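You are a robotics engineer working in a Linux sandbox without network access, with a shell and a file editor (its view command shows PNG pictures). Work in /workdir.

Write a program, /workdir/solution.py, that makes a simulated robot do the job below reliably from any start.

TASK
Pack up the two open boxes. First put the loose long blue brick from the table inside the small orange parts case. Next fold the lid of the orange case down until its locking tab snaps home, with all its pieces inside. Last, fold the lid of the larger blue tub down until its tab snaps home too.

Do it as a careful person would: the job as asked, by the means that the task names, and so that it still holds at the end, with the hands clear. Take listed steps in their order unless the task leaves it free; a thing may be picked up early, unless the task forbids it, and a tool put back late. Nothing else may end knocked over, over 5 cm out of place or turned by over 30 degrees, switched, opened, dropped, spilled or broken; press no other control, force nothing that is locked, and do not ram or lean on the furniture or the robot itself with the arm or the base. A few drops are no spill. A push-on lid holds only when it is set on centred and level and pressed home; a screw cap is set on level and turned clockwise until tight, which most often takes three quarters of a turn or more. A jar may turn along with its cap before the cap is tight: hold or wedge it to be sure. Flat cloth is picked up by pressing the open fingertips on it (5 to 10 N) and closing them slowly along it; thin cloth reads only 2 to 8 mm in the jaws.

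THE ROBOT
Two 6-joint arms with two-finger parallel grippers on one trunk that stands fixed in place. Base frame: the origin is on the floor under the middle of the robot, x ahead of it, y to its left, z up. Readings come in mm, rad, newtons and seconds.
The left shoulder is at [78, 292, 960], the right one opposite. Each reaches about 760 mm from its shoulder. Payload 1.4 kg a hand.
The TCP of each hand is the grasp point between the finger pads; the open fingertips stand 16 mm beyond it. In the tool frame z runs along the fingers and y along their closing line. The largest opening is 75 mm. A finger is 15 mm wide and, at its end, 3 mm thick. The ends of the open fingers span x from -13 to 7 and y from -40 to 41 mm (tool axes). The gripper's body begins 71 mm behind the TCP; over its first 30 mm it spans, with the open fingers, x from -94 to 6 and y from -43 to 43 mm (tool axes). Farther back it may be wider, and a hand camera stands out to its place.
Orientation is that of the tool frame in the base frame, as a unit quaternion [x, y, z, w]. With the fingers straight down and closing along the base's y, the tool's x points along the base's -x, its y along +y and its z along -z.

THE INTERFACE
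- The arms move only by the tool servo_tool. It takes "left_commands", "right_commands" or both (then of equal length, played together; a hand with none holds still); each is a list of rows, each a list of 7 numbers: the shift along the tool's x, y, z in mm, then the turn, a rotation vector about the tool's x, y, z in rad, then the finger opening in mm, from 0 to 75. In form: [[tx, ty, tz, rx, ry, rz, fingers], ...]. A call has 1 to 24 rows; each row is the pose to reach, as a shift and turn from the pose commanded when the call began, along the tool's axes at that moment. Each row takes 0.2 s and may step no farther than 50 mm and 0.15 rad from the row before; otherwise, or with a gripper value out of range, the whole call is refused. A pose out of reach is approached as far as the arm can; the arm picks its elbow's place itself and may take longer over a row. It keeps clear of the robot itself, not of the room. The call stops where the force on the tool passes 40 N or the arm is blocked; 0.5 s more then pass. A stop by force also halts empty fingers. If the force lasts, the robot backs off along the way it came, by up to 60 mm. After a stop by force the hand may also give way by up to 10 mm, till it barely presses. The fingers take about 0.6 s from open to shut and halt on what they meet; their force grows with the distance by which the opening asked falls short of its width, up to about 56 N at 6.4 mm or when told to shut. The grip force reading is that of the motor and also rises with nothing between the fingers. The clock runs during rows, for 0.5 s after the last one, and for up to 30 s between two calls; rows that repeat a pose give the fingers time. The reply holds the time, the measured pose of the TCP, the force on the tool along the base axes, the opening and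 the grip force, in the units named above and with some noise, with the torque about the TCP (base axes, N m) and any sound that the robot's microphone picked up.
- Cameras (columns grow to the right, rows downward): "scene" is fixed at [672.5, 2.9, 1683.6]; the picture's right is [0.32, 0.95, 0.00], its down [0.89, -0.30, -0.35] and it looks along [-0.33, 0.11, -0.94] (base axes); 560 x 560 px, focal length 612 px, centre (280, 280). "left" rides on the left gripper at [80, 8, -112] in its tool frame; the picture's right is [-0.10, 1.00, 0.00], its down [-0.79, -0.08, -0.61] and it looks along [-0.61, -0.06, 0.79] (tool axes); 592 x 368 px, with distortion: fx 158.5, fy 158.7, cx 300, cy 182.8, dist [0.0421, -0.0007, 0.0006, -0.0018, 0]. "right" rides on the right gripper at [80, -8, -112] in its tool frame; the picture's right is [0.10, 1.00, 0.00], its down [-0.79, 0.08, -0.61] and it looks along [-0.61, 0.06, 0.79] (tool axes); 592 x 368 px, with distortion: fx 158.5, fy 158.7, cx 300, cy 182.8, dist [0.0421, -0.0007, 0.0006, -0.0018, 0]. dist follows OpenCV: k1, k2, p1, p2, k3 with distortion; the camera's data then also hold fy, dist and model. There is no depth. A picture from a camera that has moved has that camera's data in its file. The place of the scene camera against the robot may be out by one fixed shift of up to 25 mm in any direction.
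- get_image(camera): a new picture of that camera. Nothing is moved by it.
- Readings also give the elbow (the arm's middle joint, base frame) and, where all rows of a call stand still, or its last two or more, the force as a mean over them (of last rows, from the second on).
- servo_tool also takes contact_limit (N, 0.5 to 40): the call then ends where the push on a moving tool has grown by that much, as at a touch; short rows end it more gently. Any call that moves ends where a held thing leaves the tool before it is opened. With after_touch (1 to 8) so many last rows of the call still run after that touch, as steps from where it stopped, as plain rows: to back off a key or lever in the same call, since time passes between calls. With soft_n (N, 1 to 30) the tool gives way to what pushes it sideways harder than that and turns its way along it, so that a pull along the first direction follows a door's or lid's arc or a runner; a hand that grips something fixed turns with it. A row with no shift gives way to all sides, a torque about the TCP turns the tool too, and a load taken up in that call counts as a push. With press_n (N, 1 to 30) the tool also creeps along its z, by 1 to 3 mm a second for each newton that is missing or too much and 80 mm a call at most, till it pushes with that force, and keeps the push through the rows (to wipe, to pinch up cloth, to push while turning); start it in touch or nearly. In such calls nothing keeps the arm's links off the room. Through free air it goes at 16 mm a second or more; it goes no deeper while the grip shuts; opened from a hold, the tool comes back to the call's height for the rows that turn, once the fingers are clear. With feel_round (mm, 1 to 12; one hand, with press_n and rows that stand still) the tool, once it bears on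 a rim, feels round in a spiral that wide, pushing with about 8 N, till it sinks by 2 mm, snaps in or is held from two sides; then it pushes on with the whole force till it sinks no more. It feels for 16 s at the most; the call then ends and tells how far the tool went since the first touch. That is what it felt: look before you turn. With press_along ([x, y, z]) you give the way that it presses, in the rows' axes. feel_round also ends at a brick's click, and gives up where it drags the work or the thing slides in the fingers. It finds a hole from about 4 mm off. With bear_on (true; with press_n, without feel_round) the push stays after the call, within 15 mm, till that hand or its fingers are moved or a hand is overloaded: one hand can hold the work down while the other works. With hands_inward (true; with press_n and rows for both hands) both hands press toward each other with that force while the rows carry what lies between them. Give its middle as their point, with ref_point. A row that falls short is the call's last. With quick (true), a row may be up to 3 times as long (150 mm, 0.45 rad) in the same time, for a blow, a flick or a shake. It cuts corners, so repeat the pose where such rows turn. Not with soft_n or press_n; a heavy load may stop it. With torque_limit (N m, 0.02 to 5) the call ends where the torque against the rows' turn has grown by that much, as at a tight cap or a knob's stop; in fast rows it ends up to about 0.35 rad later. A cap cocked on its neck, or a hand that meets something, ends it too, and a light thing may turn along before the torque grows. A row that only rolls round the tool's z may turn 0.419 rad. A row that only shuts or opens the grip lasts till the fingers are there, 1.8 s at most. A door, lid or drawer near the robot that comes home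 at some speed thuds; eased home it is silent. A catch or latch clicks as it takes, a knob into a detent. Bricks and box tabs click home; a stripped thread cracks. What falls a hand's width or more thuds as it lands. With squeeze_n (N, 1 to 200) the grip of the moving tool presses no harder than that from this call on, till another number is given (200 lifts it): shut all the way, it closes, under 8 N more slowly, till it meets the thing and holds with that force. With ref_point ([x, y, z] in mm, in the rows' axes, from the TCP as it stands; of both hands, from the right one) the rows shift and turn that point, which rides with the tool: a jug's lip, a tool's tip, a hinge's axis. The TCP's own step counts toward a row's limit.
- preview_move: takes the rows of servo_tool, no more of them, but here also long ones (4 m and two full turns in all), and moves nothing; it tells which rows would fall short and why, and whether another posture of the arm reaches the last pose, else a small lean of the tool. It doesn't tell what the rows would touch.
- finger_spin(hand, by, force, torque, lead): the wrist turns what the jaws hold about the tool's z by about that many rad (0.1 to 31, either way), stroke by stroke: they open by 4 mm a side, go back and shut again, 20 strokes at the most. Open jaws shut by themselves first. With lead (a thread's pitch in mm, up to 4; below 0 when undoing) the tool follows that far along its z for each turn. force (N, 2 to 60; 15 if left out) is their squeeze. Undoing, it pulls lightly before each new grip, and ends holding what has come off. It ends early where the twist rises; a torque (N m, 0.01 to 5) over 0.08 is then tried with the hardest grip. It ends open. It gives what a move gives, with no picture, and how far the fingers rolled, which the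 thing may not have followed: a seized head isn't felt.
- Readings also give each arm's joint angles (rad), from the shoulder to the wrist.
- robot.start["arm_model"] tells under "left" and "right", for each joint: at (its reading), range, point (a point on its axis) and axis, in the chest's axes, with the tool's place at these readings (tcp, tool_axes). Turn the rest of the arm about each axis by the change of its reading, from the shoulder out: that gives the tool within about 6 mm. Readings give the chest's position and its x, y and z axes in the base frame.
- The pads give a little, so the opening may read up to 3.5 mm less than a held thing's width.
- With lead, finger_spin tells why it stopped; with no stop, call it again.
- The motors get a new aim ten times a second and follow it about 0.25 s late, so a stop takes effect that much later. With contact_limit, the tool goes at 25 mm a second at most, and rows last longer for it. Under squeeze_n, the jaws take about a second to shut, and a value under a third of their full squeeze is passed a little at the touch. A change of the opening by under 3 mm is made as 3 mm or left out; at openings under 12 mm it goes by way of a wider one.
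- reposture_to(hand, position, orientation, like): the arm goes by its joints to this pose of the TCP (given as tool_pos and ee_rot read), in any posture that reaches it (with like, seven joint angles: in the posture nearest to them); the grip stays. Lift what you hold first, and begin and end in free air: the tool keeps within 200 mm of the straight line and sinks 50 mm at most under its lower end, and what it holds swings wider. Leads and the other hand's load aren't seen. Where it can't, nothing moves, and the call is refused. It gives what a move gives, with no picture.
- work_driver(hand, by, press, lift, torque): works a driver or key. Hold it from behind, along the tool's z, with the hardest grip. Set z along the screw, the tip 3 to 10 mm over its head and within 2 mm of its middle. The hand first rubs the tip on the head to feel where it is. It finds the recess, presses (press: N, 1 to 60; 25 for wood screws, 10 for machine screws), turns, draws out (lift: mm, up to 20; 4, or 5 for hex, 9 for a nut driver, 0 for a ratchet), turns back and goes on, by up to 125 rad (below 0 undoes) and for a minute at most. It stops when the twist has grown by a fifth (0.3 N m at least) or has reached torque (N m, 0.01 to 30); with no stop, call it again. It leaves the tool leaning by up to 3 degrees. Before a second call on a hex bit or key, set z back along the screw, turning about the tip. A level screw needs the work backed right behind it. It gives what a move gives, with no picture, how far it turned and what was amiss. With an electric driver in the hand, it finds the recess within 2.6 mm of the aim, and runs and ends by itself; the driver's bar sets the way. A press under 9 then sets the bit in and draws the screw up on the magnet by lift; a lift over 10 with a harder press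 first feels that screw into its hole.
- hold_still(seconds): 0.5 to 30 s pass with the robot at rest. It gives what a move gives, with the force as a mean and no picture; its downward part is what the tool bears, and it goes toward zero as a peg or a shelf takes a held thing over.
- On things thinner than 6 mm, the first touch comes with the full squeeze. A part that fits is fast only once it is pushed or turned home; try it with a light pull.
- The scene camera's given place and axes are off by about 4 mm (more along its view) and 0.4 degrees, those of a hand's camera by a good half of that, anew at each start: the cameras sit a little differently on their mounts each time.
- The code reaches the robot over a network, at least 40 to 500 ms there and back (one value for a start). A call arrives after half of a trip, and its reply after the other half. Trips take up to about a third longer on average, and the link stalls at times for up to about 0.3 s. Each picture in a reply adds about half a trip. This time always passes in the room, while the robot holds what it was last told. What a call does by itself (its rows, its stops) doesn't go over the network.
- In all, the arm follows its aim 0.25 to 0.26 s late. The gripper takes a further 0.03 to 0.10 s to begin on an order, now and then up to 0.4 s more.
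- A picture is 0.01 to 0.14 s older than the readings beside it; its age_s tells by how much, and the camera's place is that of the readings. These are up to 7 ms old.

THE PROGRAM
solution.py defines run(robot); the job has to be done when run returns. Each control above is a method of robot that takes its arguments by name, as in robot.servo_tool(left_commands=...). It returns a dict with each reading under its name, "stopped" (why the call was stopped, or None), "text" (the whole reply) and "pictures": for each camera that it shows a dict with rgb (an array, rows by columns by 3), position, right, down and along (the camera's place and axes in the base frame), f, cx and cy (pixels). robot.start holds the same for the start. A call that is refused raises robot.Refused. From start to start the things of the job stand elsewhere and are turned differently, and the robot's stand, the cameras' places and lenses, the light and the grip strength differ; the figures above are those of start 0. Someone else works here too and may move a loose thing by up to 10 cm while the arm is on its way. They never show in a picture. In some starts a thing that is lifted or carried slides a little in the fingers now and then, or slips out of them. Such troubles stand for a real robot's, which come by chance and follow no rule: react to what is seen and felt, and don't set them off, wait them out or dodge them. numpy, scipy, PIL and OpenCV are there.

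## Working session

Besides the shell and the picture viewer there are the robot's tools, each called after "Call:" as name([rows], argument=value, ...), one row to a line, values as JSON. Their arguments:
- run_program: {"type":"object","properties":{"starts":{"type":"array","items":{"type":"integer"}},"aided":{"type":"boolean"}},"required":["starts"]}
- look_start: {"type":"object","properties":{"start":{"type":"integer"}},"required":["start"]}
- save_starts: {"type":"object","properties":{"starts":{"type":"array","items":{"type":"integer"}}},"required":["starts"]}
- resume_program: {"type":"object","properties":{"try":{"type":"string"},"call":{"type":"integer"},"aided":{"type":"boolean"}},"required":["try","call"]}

Start 0 reads:
time_s: 0.0
left_tool_pos: [281.6, 178.0, 1018.3]
left_ee_rot: [0.001, 1.0, -0.004, 0.0]
left_force: [0.9, 0.9, -0.1]
left_wrist_torque: [0.01, -0.02, 0.01]
left_opening: 74.9
left_gripper_force: 0.1
left_joint angles: [0.426, 0.082, 0.0, 1.588, 1.468, 1.564, 0.426]
left_elbow: [97.9, 283.1, 1223.1]
right_tool_pos: [251.9, -105.5, 1018.8]
right_ee_rot: [0.0, 1.0, 0.007, 0.003]
right_force: [-0.5, -0.4, -0.1]
right_wrist_torque: [0.01, 0.02, 0.02]
right_opening: 74.9
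right_gripper_force: 0.2
right_joint angles: [0.686, 0.124, 0.0, 1.538, 1.464, 1.564, 0.686]
right_elbow: [101.1, -267.0, 1221.9]
chest position: [-0.0, 0.1, 960.1]
chest axes: [[1.0, 0.0, 0.0], [0.0, 1.0, 0.0], [0.0, 0.0, 1.0]]
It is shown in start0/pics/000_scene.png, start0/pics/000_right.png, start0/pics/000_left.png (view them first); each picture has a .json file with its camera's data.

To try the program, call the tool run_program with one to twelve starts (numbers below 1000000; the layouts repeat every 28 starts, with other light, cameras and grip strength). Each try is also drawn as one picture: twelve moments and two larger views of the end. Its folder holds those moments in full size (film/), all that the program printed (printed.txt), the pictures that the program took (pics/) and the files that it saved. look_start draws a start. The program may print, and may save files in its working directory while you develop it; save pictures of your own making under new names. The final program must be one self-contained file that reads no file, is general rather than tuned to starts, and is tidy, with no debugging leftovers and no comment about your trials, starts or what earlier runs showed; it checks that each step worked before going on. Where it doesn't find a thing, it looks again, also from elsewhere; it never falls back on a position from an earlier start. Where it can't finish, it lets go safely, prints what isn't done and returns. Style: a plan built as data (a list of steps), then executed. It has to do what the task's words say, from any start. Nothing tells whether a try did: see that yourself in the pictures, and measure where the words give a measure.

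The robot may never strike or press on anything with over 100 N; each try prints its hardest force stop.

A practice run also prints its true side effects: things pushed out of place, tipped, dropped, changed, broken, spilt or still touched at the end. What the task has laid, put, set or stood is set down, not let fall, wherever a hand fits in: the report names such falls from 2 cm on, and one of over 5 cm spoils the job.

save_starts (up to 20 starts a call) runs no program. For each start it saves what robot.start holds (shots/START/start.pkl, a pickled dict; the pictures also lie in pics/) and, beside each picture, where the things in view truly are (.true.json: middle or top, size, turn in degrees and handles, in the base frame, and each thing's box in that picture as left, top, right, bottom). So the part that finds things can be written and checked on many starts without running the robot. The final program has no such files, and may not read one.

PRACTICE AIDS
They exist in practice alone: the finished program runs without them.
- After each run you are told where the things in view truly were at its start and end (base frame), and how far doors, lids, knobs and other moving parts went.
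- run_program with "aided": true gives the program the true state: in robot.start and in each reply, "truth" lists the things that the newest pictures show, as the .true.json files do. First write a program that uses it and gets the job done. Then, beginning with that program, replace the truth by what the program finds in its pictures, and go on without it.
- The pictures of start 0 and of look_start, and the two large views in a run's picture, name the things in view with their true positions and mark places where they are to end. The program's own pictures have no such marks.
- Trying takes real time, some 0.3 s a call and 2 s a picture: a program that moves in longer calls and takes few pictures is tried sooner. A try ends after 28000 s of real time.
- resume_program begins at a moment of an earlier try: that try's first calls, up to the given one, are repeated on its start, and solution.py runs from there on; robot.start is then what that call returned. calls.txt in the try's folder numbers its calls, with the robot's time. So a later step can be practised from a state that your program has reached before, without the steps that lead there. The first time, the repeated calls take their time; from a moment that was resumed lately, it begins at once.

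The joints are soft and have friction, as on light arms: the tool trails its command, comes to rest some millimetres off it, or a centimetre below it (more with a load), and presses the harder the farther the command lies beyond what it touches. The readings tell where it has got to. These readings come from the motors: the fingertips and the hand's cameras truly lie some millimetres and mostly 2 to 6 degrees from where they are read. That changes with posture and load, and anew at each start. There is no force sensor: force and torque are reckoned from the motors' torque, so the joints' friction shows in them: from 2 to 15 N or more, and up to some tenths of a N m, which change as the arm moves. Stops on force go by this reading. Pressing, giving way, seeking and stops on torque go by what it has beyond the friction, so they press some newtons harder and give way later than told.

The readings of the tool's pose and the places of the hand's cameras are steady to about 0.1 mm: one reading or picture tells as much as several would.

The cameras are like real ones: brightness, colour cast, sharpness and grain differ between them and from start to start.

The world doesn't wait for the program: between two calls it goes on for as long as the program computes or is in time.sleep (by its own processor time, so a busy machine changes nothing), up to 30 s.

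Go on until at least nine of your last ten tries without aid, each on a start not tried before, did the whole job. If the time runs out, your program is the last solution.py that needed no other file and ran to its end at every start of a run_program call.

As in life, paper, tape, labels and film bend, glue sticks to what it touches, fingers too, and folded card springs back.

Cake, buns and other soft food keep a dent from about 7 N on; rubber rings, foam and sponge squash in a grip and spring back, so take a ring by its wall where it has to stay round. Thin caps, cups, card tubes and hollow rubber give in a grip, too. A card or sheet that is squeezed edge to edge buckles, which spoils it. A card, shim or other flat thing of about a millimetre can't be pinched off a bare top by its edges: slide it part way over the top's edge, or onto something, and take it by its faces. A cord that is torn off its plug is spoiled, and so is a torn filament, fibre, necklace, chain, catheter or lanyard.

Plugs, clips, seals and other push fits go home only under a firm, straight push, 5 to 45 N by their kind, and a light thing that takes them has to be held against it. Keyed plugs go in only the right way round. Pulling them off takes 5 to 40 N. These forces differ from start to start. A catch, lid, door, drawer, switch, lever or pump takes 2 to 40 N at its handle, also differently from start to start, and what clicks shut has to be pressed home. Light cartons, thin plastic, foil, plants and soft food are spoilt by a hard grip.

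```bash
cd /workdir; ls -laR . | head -50; cat start0/pics/*.json; nproc; free -g; python3 -c "import cv2, scipy, numpy; print(cv2.__version__, scipy.__version__, numpy.__version__)"; pip list 2>/dev/null
```

```text
.:
total 16
drwxr-xr-x  4 agent agent 4096 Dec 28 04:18 .
drwxr-xr-x 22 root  root  4096 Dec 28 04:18 ..
drwxr-xr-x  2 agent agent 4096 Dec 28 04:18 pics
drwxr-xr-x  3 agent agent 4096 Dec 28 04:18 start0

./pics:
total 8
drwxr-xr-x 2 agent agent 4096 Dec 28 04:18 .
drwxr-xr-x 4 agent agent 4096 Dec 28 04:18 ..

./start0:
total 12
drwxr-xr-x 3 agent agent 4096 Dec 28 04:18 .
drwxr-xr-x 4 agent agent 4096 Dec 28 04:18 ..
drwxr-xr-x 2 agent agent 4096 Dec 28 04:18 pics

./start0/pics:
total 1040
drwxr-xr-x 2 agent agent   4096 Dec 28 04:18 .
drwxr-xr-x 3 agent agent   4096 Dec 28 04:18 ..
-rw-r--r-- 1 agent agent    277 Jan  1  1970 000_left.json
-rw-r--r-- 1 agent agent 296020 Jan  1  1970 000_left.png
-rw-r--r-- 1 agent agent    274 Jan  1  1970 000_right.json
-rw-r--r-- 1 agent agent 279042 Jan  1  1970 000_right.png
-rw-r--r-- 1 agent agent    189 Jan  1  1970 000_scene.json
-rw-r--r-- 1 agent agent 461459 Jan  1  1970 000_scene.png
{"position": [202.1, 186.5, 1130.7], "right": [0.0989, 0.9951, -0.0087], "down": [0.7873, -0.0729, 0.6122], "along": [0.6085, -0.0675, -0.7907], "f": 158.5, "cx": 300.0, "cy": 182.8, "fy": 158.7, "dist": [0.0421, -0.0007, 0.0006, -0.0018, 0], "model": "radial", "age_s": 0.118}{"position": [171.6, -115.4, 1129.7], "right": [-0.0981, 0.9951, 0.0133], "down": [0.7825, 0.0689, 0.6189], "along": [0.615, 0.0711, -0.7854], "f": 158.5, "cx": 300.0, "cy": 182.8, "fy": 158.7, "dist": [0.0421, -0.0007, 0.0006, -0.0018, 0], "model": "radial", "age_s": 0.13}{"position": [672.5, 2.9, 1683.6], "right": [0.3165, 0.9486, 0.0], "down": [0.89, -0.297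, -0.346], "along": [-0.3282, 0.1095, -0.9382], "f": 612.3, "cx": 280.0, "cy": 280.0, "age_s": 0.109}2
               total        used        free      shared  buff/cache   available
Mem:               3           0           3           0           0           3
Swap:              0           0           0
4.12.0 1.16.1 2.3.5
```

View /workdir/start0/pics/000_scene.png

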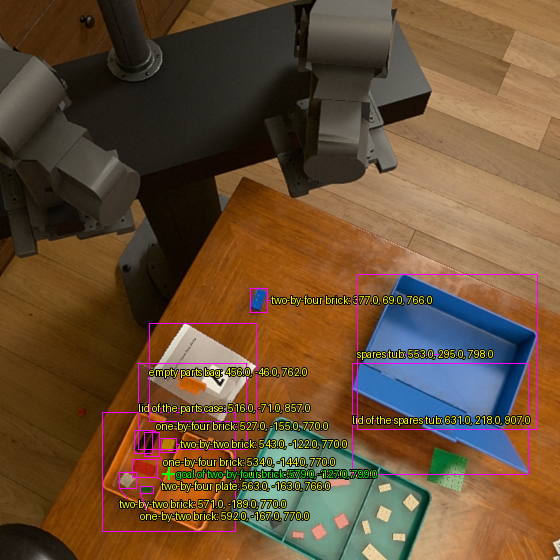

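View /workdir/start0/pics/000_left.png

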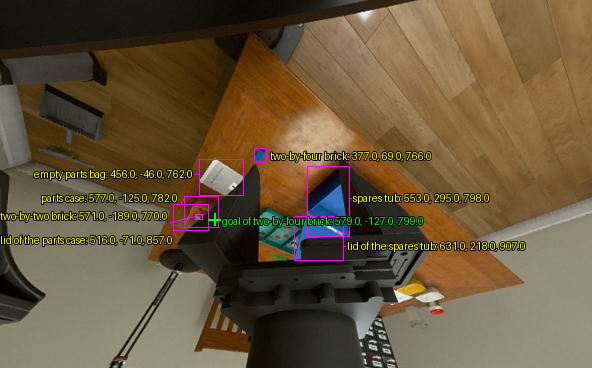

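View /workdir/start0/pics/000_right.png

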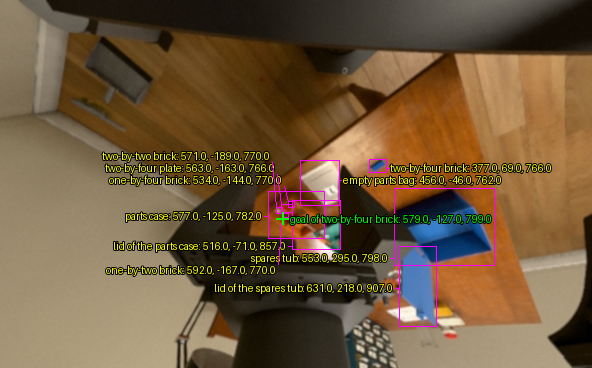

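Call:
save_starts(starts=[0,1,2,3,4,5,6,7,8,9,10,11,12,13,14,15,16,17,18,19])

```text
shots/0: start.pkl, pics/000_scene.true.json, pics/000_right.true.json, pics/000_left.true.json
shots/1: start.pkl, pics/000_scene.true.json, pics/000_right.true.json, pics/000_left.true.json
shots/2: start.pkl, pics/000_scene.true.json, pics/000_right.true.json, pics/000_left.true.json
shots/3: start.pkl, pics/000_scene.true.json, pics/000_right.true.json, pics/000_left.true.json
shots/4: start.pkl, pics/000_scene.true.json, pics/000_right.true.json, pics/000_left.true.json
shots/5: start.pkl, pics/000_scene.true.json, pics/000_right.true.json, pics/000_left.true.json
shots/6: start.pkl, pics/000_scene.true.json, pics/000_right.true.json, pics/000_left.true.json
shots/7: start.pkl, pics/000_scene.true.json, pics/000_right.true.json, pics/000_left.true.json
shots/8: start.pkl, pics/000_scene.true.json, pics/000_right.true.json, pics/000_left.true.json
shots/9: start.pkl, pics/000_scene.true.json, pics/000_right.true.json, pics/000_left.true.json
shots/10: start.pkl, pics/000_scene.true.json, pics/000_right.true.json, pics/000_left.true.json
shots/11: start.pkl, pics/000_scene.true.json, pics/000_right.true.json, pics/000_left.true.json
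shots/12: start.pkl, pics/000_scene.true.json, pics/000_right.true.json, pics/000_left.true.json
shots/13: start.pkl, pics/000_scene.true.json, pics/000_right.true.json, pics/000_left.true.json
shots/14: start.pkl, pics/000_scene.true.json, pics/000_right.true.json, pics/000_left.true.json
shots/15: start.pkl, pics/000_scene.true.json, pics/000_right.true.json, pics/000_left.true.json
shots/16: start.pkl, pics/000_scene.true.json, pics/000_right.true.json, pics/000_left.true.json
shots/17: start.pkl, pics/000_scene.true.json, pics/000_right.true.json, pics/000_left.true.json
shots/18: start.pkl, pics/000_scene.true.json, pics/000_right.true.json, pics/000_left.true.json
shots/19: start.pkl, pics/000_scene.true.json, pics/000_right.true.json, pics/000_left.true.json
```

Call:
save_starts(starts=[20,21,22,23,24,25,26,27])

```text
shots/20: start.pkl, pics/000_scene.true.json, pics/000_right.true.json, pics/000_left.true.json
shots/21: start.pkl, pics/000_scene.true.json, pics/000_right.true.json, pics/000_left.true.json
shots/22: start.pkl, pics/000_scene.true.json, pics/000_right.true.json, pics/000_left.true.json
shots/23: start.pkl, pics/000_scene.true.json, pics/000_right.true.json, pics/000_left.true.json
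shots/24: start.pkl, pics/000_scene.true.json, pics/000_right.true.json, pics/000_left.true.json
shots/25: start.pkl, pics/000_scene.true.json, pics/000_right.true.json, pics/000_left.true.json
shots/26: start.pkl, pics/000_scene.true.json, pics/000_right.true.json, pics/000_left.true.json
shots/27: start.pkl, pics/000_scene.true.json, pics/000_right.true.json, pics/000_left.true.json
```

```bash
cd /workdir; ls shots/0 shots/0/pics; cat shots/0/pics/000_scene.true.json; echo; python3 -c "
import pickle
d=pickle.load(open('shots/0/start.pkl','rb'))
for k,v in d.items():
    if k=='pictures':
        for c,p in v.items(): print(c,{a:(b if a!='rgb' else b.shape) for a,b in p.items()})
    else: print(k,v)
"
```

```text
shots/0:
pics
start.pkl

shots/0/pics:
000_left.json
000_left.png
000_left.true.json
000_right.json
000_right.png
000_right.true.json
000_scene.json
000_scene.png
000_scene.true.json
{"time_s": 0.0, "things": [{"name": "two-by-four brick", "centre": [377.0, 69.0, 766.0], "size": [32.0, 16.0, 11.0], "yaw": 141.0, "tilt": 0, "foot_top_z": [760.0, 771.0], "box": [250, 288, 267, 312]}, {"name": "parts case", "centre": [577.0, -125.0, 782.0], "size": [150.0, 118.0, 44.0], "yaw": 48.0, "tilt": 0, "foot_top_z": [760.0, 804.0], "box": [102, 412, 235, 531]}, {"name": "lid of the parts case", "centre": [516.0, -71.0, 857.0], "moves": "turns", "axis": [-0.66, -0.75, 0.0], "pivot": [536.0, -88.0, 802.0], "now": 115.0, "shut_open": [0.0, 115.0], "box": [138, 363, 246, 449]}, {"name": "lid of the spares tub", "centre": [631.0, 218.0, 907.0], "moves": "turns", "axis": [0.71, 0.71, 0.0], "pivot": [607.0, 242.0, 834.0], "now": 115.0, "shut_open": [0.0, 115.0], "box": [352, 363, 528, 474]}, {"name": "empty parts bag", "centre": [456.0, -46.0, 762.0], "corners": [[536.0, -40.0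, 763.0], [474.0, 32.0, 761.0], [375.0, -51.0, 761.0], [440.0, -126.0, 760.0]], "top_z": 769.0, "own_corners": [[375.0, -51.0, 761.0], [440.0, -126.0, 760.0], [536.0, -40.0, 763.0], [474.0, 32.0, 761.0]], "lies_open": 1.0, "box": [149, 323, 256, 421]}, {"name": "one-by-four brick", "centre": [527.0, -155.0, 770.0], "size": [32.0, 8.0, 11.0], "yaw": 132.0, "tilt": 0, "foot_top_z": [764.0, 775.0], "box": [134, 430, 152, 453]}, {"name": "one-by-four brick", "centre": [534.0, -144.0, 770.0], "size": [32.0, 8.0, 11.0], "yaw": 140.0, "tilt": 0, "foot_top_z": [764.0, 775.0], "box": [144, 432, 159, 456]}, {"name": "two-by-two brick", "centre": [543.0, -122.0, 770.0], "size": [16.0, 16.0, 11.0], "yaw": 63.0, "tilt": 0, "foot_top_z": [764.0, 775.0], "box": [161, 438, 176, 452]}, {"name": "spares tub", "centre": [553.0, 295.0, 798.0], "size": [210.0, 158.0, 76.0], "yaw": -135.0, "tilt": 0, "foot_top_z": [760.0, 836.0], "box": [357, 274, 537, 429]}, {"name": "two-by-four plate", "centre": [563.0, -163.0, 766.0], "size": [32.0, 16.0, 5.0], "yaw": 53.0, "tilt": 0, "foot_top_z": [764.0, 769.0], "box": [132, 459, 157, 477]}, {"name": "two-by-two brick", "centre": [571.0, -189.0, 770.0], "size": [16.0, 16.0, 11.0], "yaw": 128.0, "tilt": 0, "foot_top_z": [764.0, 775.0], "box": [119, 472, 136, 488]}, {"name": "one-by-two brick", "centre": [592.0, -167.0, 770.0], "size": [16.0, 8.0, 11.0], "yaw": 73.0, "tilt": 0, "foot_top_z": [764.0, 775.0], "box": [140, 486, 153, 493]}]}
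stopped None
text time_s: 0.0
left_tool_pos: [281.6, 178.0, 1018.3]
left_ee_rot: [0.001, 1.0, -0.004, 0.0]
left_force: [0.9, 0.9, -0.1]
left_wrist_torque: [0.01, -0.02, 0.01]
left_opening: 74.9
left_gripper_force: 0.1
left_joint angles: [0.426, 0.082, 0.0, 1.588, 1.468, 1.564, 0.426]
left_elbow: [97.9, 283.1, 1223.1]
right_tool_pos: [251.9, -105.5, 1018.8]
right_ee_rot: [0.0, 1.0, 0.007, 0.003]
right_force: [-0.5, -0.4, -0.1]
right_wrist_torque: [0.01, 0.02, 0.02]
right_opening: 74.9
right_gripper_force: 0.2
right_joint angles: [0.686, 0.124, 0.0, 1.538, 1.464, 1.564, 0.686]
right_elbow: [101.1, -267.0, 1221.9]
chest position: [-0.0, 0.1, 960.1]
chest axes: [[1.0, 0.0, 0.0], [0.0, 1.0, 0.0], [0.0, 0.0, 1.0]]
time_s 0.0
left_tool_pos [281.6, 178.0, 1018.3]
left_ee_rot [0.001, 1.0, -0.004, 0.0]
left_force [0.9, 0.9, -0.1]
left_wrist_torque [0.01, -0.02, 0.01]
left_opening 74.9
left_gripper_force 0.1
left_joint angles [0.426, 0.082, 0.0, 1.588, 1.468, 1.564, 0.426]
left_elbow [97.9, 283.1, 1223.1]
right_tool_pos [251.9, -105.5, 1018.8]
right_ee_rot [0.0, 1.0, 0.007, 0.003]
right_force [-0.5, -0.4, -0.1]
right_wrist_torque [0.01, 0.02, 0.02]
right_opening 74.9
right_gripper_force 0.2
right_joint angles [0.686, 0.124, 0.0, 1.538, 1.464, 1.564, 0.686]
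right_elbow [101.1, -267.0, 1221.9]
chest position [-0.0, 0.1, 960.1]
chest axes [[1.0, 0.0, 0.0], [0.0, 1.0, 0.0], [0.0, 0.0, 1.0]]
scene {'position': array([ 672.5,    2.9, 1683.6]), 'right': array([0.3165, 0.9486, 0.    ]), 'down': array([ 0.89 , -0.297, -0.346]), 'along': array([-0.3282,  0.1095, -0.9382]), 'f': 612.3, 'cx': 280.0, 'cy': 280.0, 'age_s': 0.109, 'rgb': (560, 560, 3)}
right {'position': array([ 171.6, -115.4, 1129.7]), 'right': array([-0.0981,  0.9951,  0.0133]), 'down': array([0.7825, 0.0689, 0.6189]), 'along': array([ 0.615 ,  0.0711, -0.7854]), 'f': 158.5, 'cx': 300.0, 'cy': 182.8, 'fy': 158.7, 'dist': array([ 0.0421, -0.0007,  0.0006, -0.0018,  0.    ]), 'model': 'radial', 'age_s': 0.13, 'rgb': (368, 592, 3)}
left {'position': array([ 202.1,  186.5, 1130.7]), 'right': array([ 0.0989,  0.9951, -0.0087]), 'down': array([ 0.7873, -0.0729,  0.6122]), 'along': array([ 0.6085, -0.0675, -0.7907]), 'f': 158.5, 'cx': 300.0, 'cy': 182.8, 'fy': 158.7, 'dist': array([ 0.0421, -0.0007,  0.0006, -0.0018,  0.    ]), 'model': 'radial', 'age_s': 0.118, 'rgb': (368, 592, 3)}
arm_model {'left': {'at': [0.42656, 0.08273, 0.0, 1.5879, 1.468, 1.56312, 0.42534], 'range': [[-2.58309, 3.01942], [-1.53589, 2.05949], [0.0, 0.0], [0.03491, 3.05433], [-1.53589, 1.53589], [0.03491, 3.10669], [-2.05949, 2.05949]], 'point': [[60.0, 300.0, -40.9], [78.2, 291.7, 0.0], [78.2, 291.7, 0.0], [98.1, 282.7, 263.1], [325.5, 179.3, 298.4], [361.6, 162.9, 224.5], [325.7, 179.0, 189.1]], 'axis': [[0.0, 0.0, -1.0], [0.4137, 0.9104, 0.0], [0.0, 0.0, 0.0], [0.4137, 0.9104, 0.0], [0.4137, 0.9104, 0.0], [0.9104, -0.4137, 0.0029], [0.0005, 0.0081, 1.0]], 'slides': [False, False, False, False, False, False, False], 'tcp': [281.6, 178.0, 58.1], 'tool_axes': [[-1.0, 0.0013, 0.0005], [0.0013, 1.0, -0.0081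], [-0.0005, -0.0081, -1.0]]}, 'right': {'at': [0.68609, 0.12427, 0.0, 1.53798, 1.46451, 1.56434, 0.68539], 'range': [[-2.58309, 3.01942], [-1.53589, 2.05949], [0.0, 0.0], [0.03491, 3.05433], [-1.53589, 1.53589], [0.03491, 3.10669], [-2.05949, 2.05949]], 'point': [[60.0, -300.0, -40.9], [75.5, -287.3, 0.0], [75.5, -287.3, 0.0], [100.8, -266.6, 262.0], [293.8, -108.5, 299.3], [325.2, -82.8, 225.9], [294.9, -107.3, 190.1]], 'axis': [[0.0, 0.0, 1.0], [-0.6336, 0.7737, 0.0], [0.0, 0.0, 0.0], [-0.6336, 0.7737, 0.0], [-0.6336, 0.7737, 0.0], [-0.7736, -0.6335, -0.0148], [0.0074, 0.0143, -0.9999]], 'slides': [False, False, False, False, False, False, False], 'tcp': [251.9, -105.5, 58.8], 'tool_axes': [[-1.0, -0.0007, -0.0074], [-0.0008, 0.9999, 0.0143], [0.0074, 0.0143, -0.9999]]}}
```

```bash
cd /workdir; mkdir -p v; python3 -c "
import cv2, numpy as np
for g in range(0,28,9):
    ims=[]
    for s in range(g,g+9):
        if s<28:
            im=cv2.imread(f'shots/{s}/pics/000_scene.png'); cv2.putText(im,str(s),(10,30),0,1,(0,255,255),2)
        else: im=np.zeros((560,560,3),np.uint8)
        ims.append(im)
    cv2.imwrite(f'v/m{g}.jpg',np.vstack([np.hstack(ims[i*3:i*3+3]) for i in range(3)]))
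"
```

```text
(no output)
```

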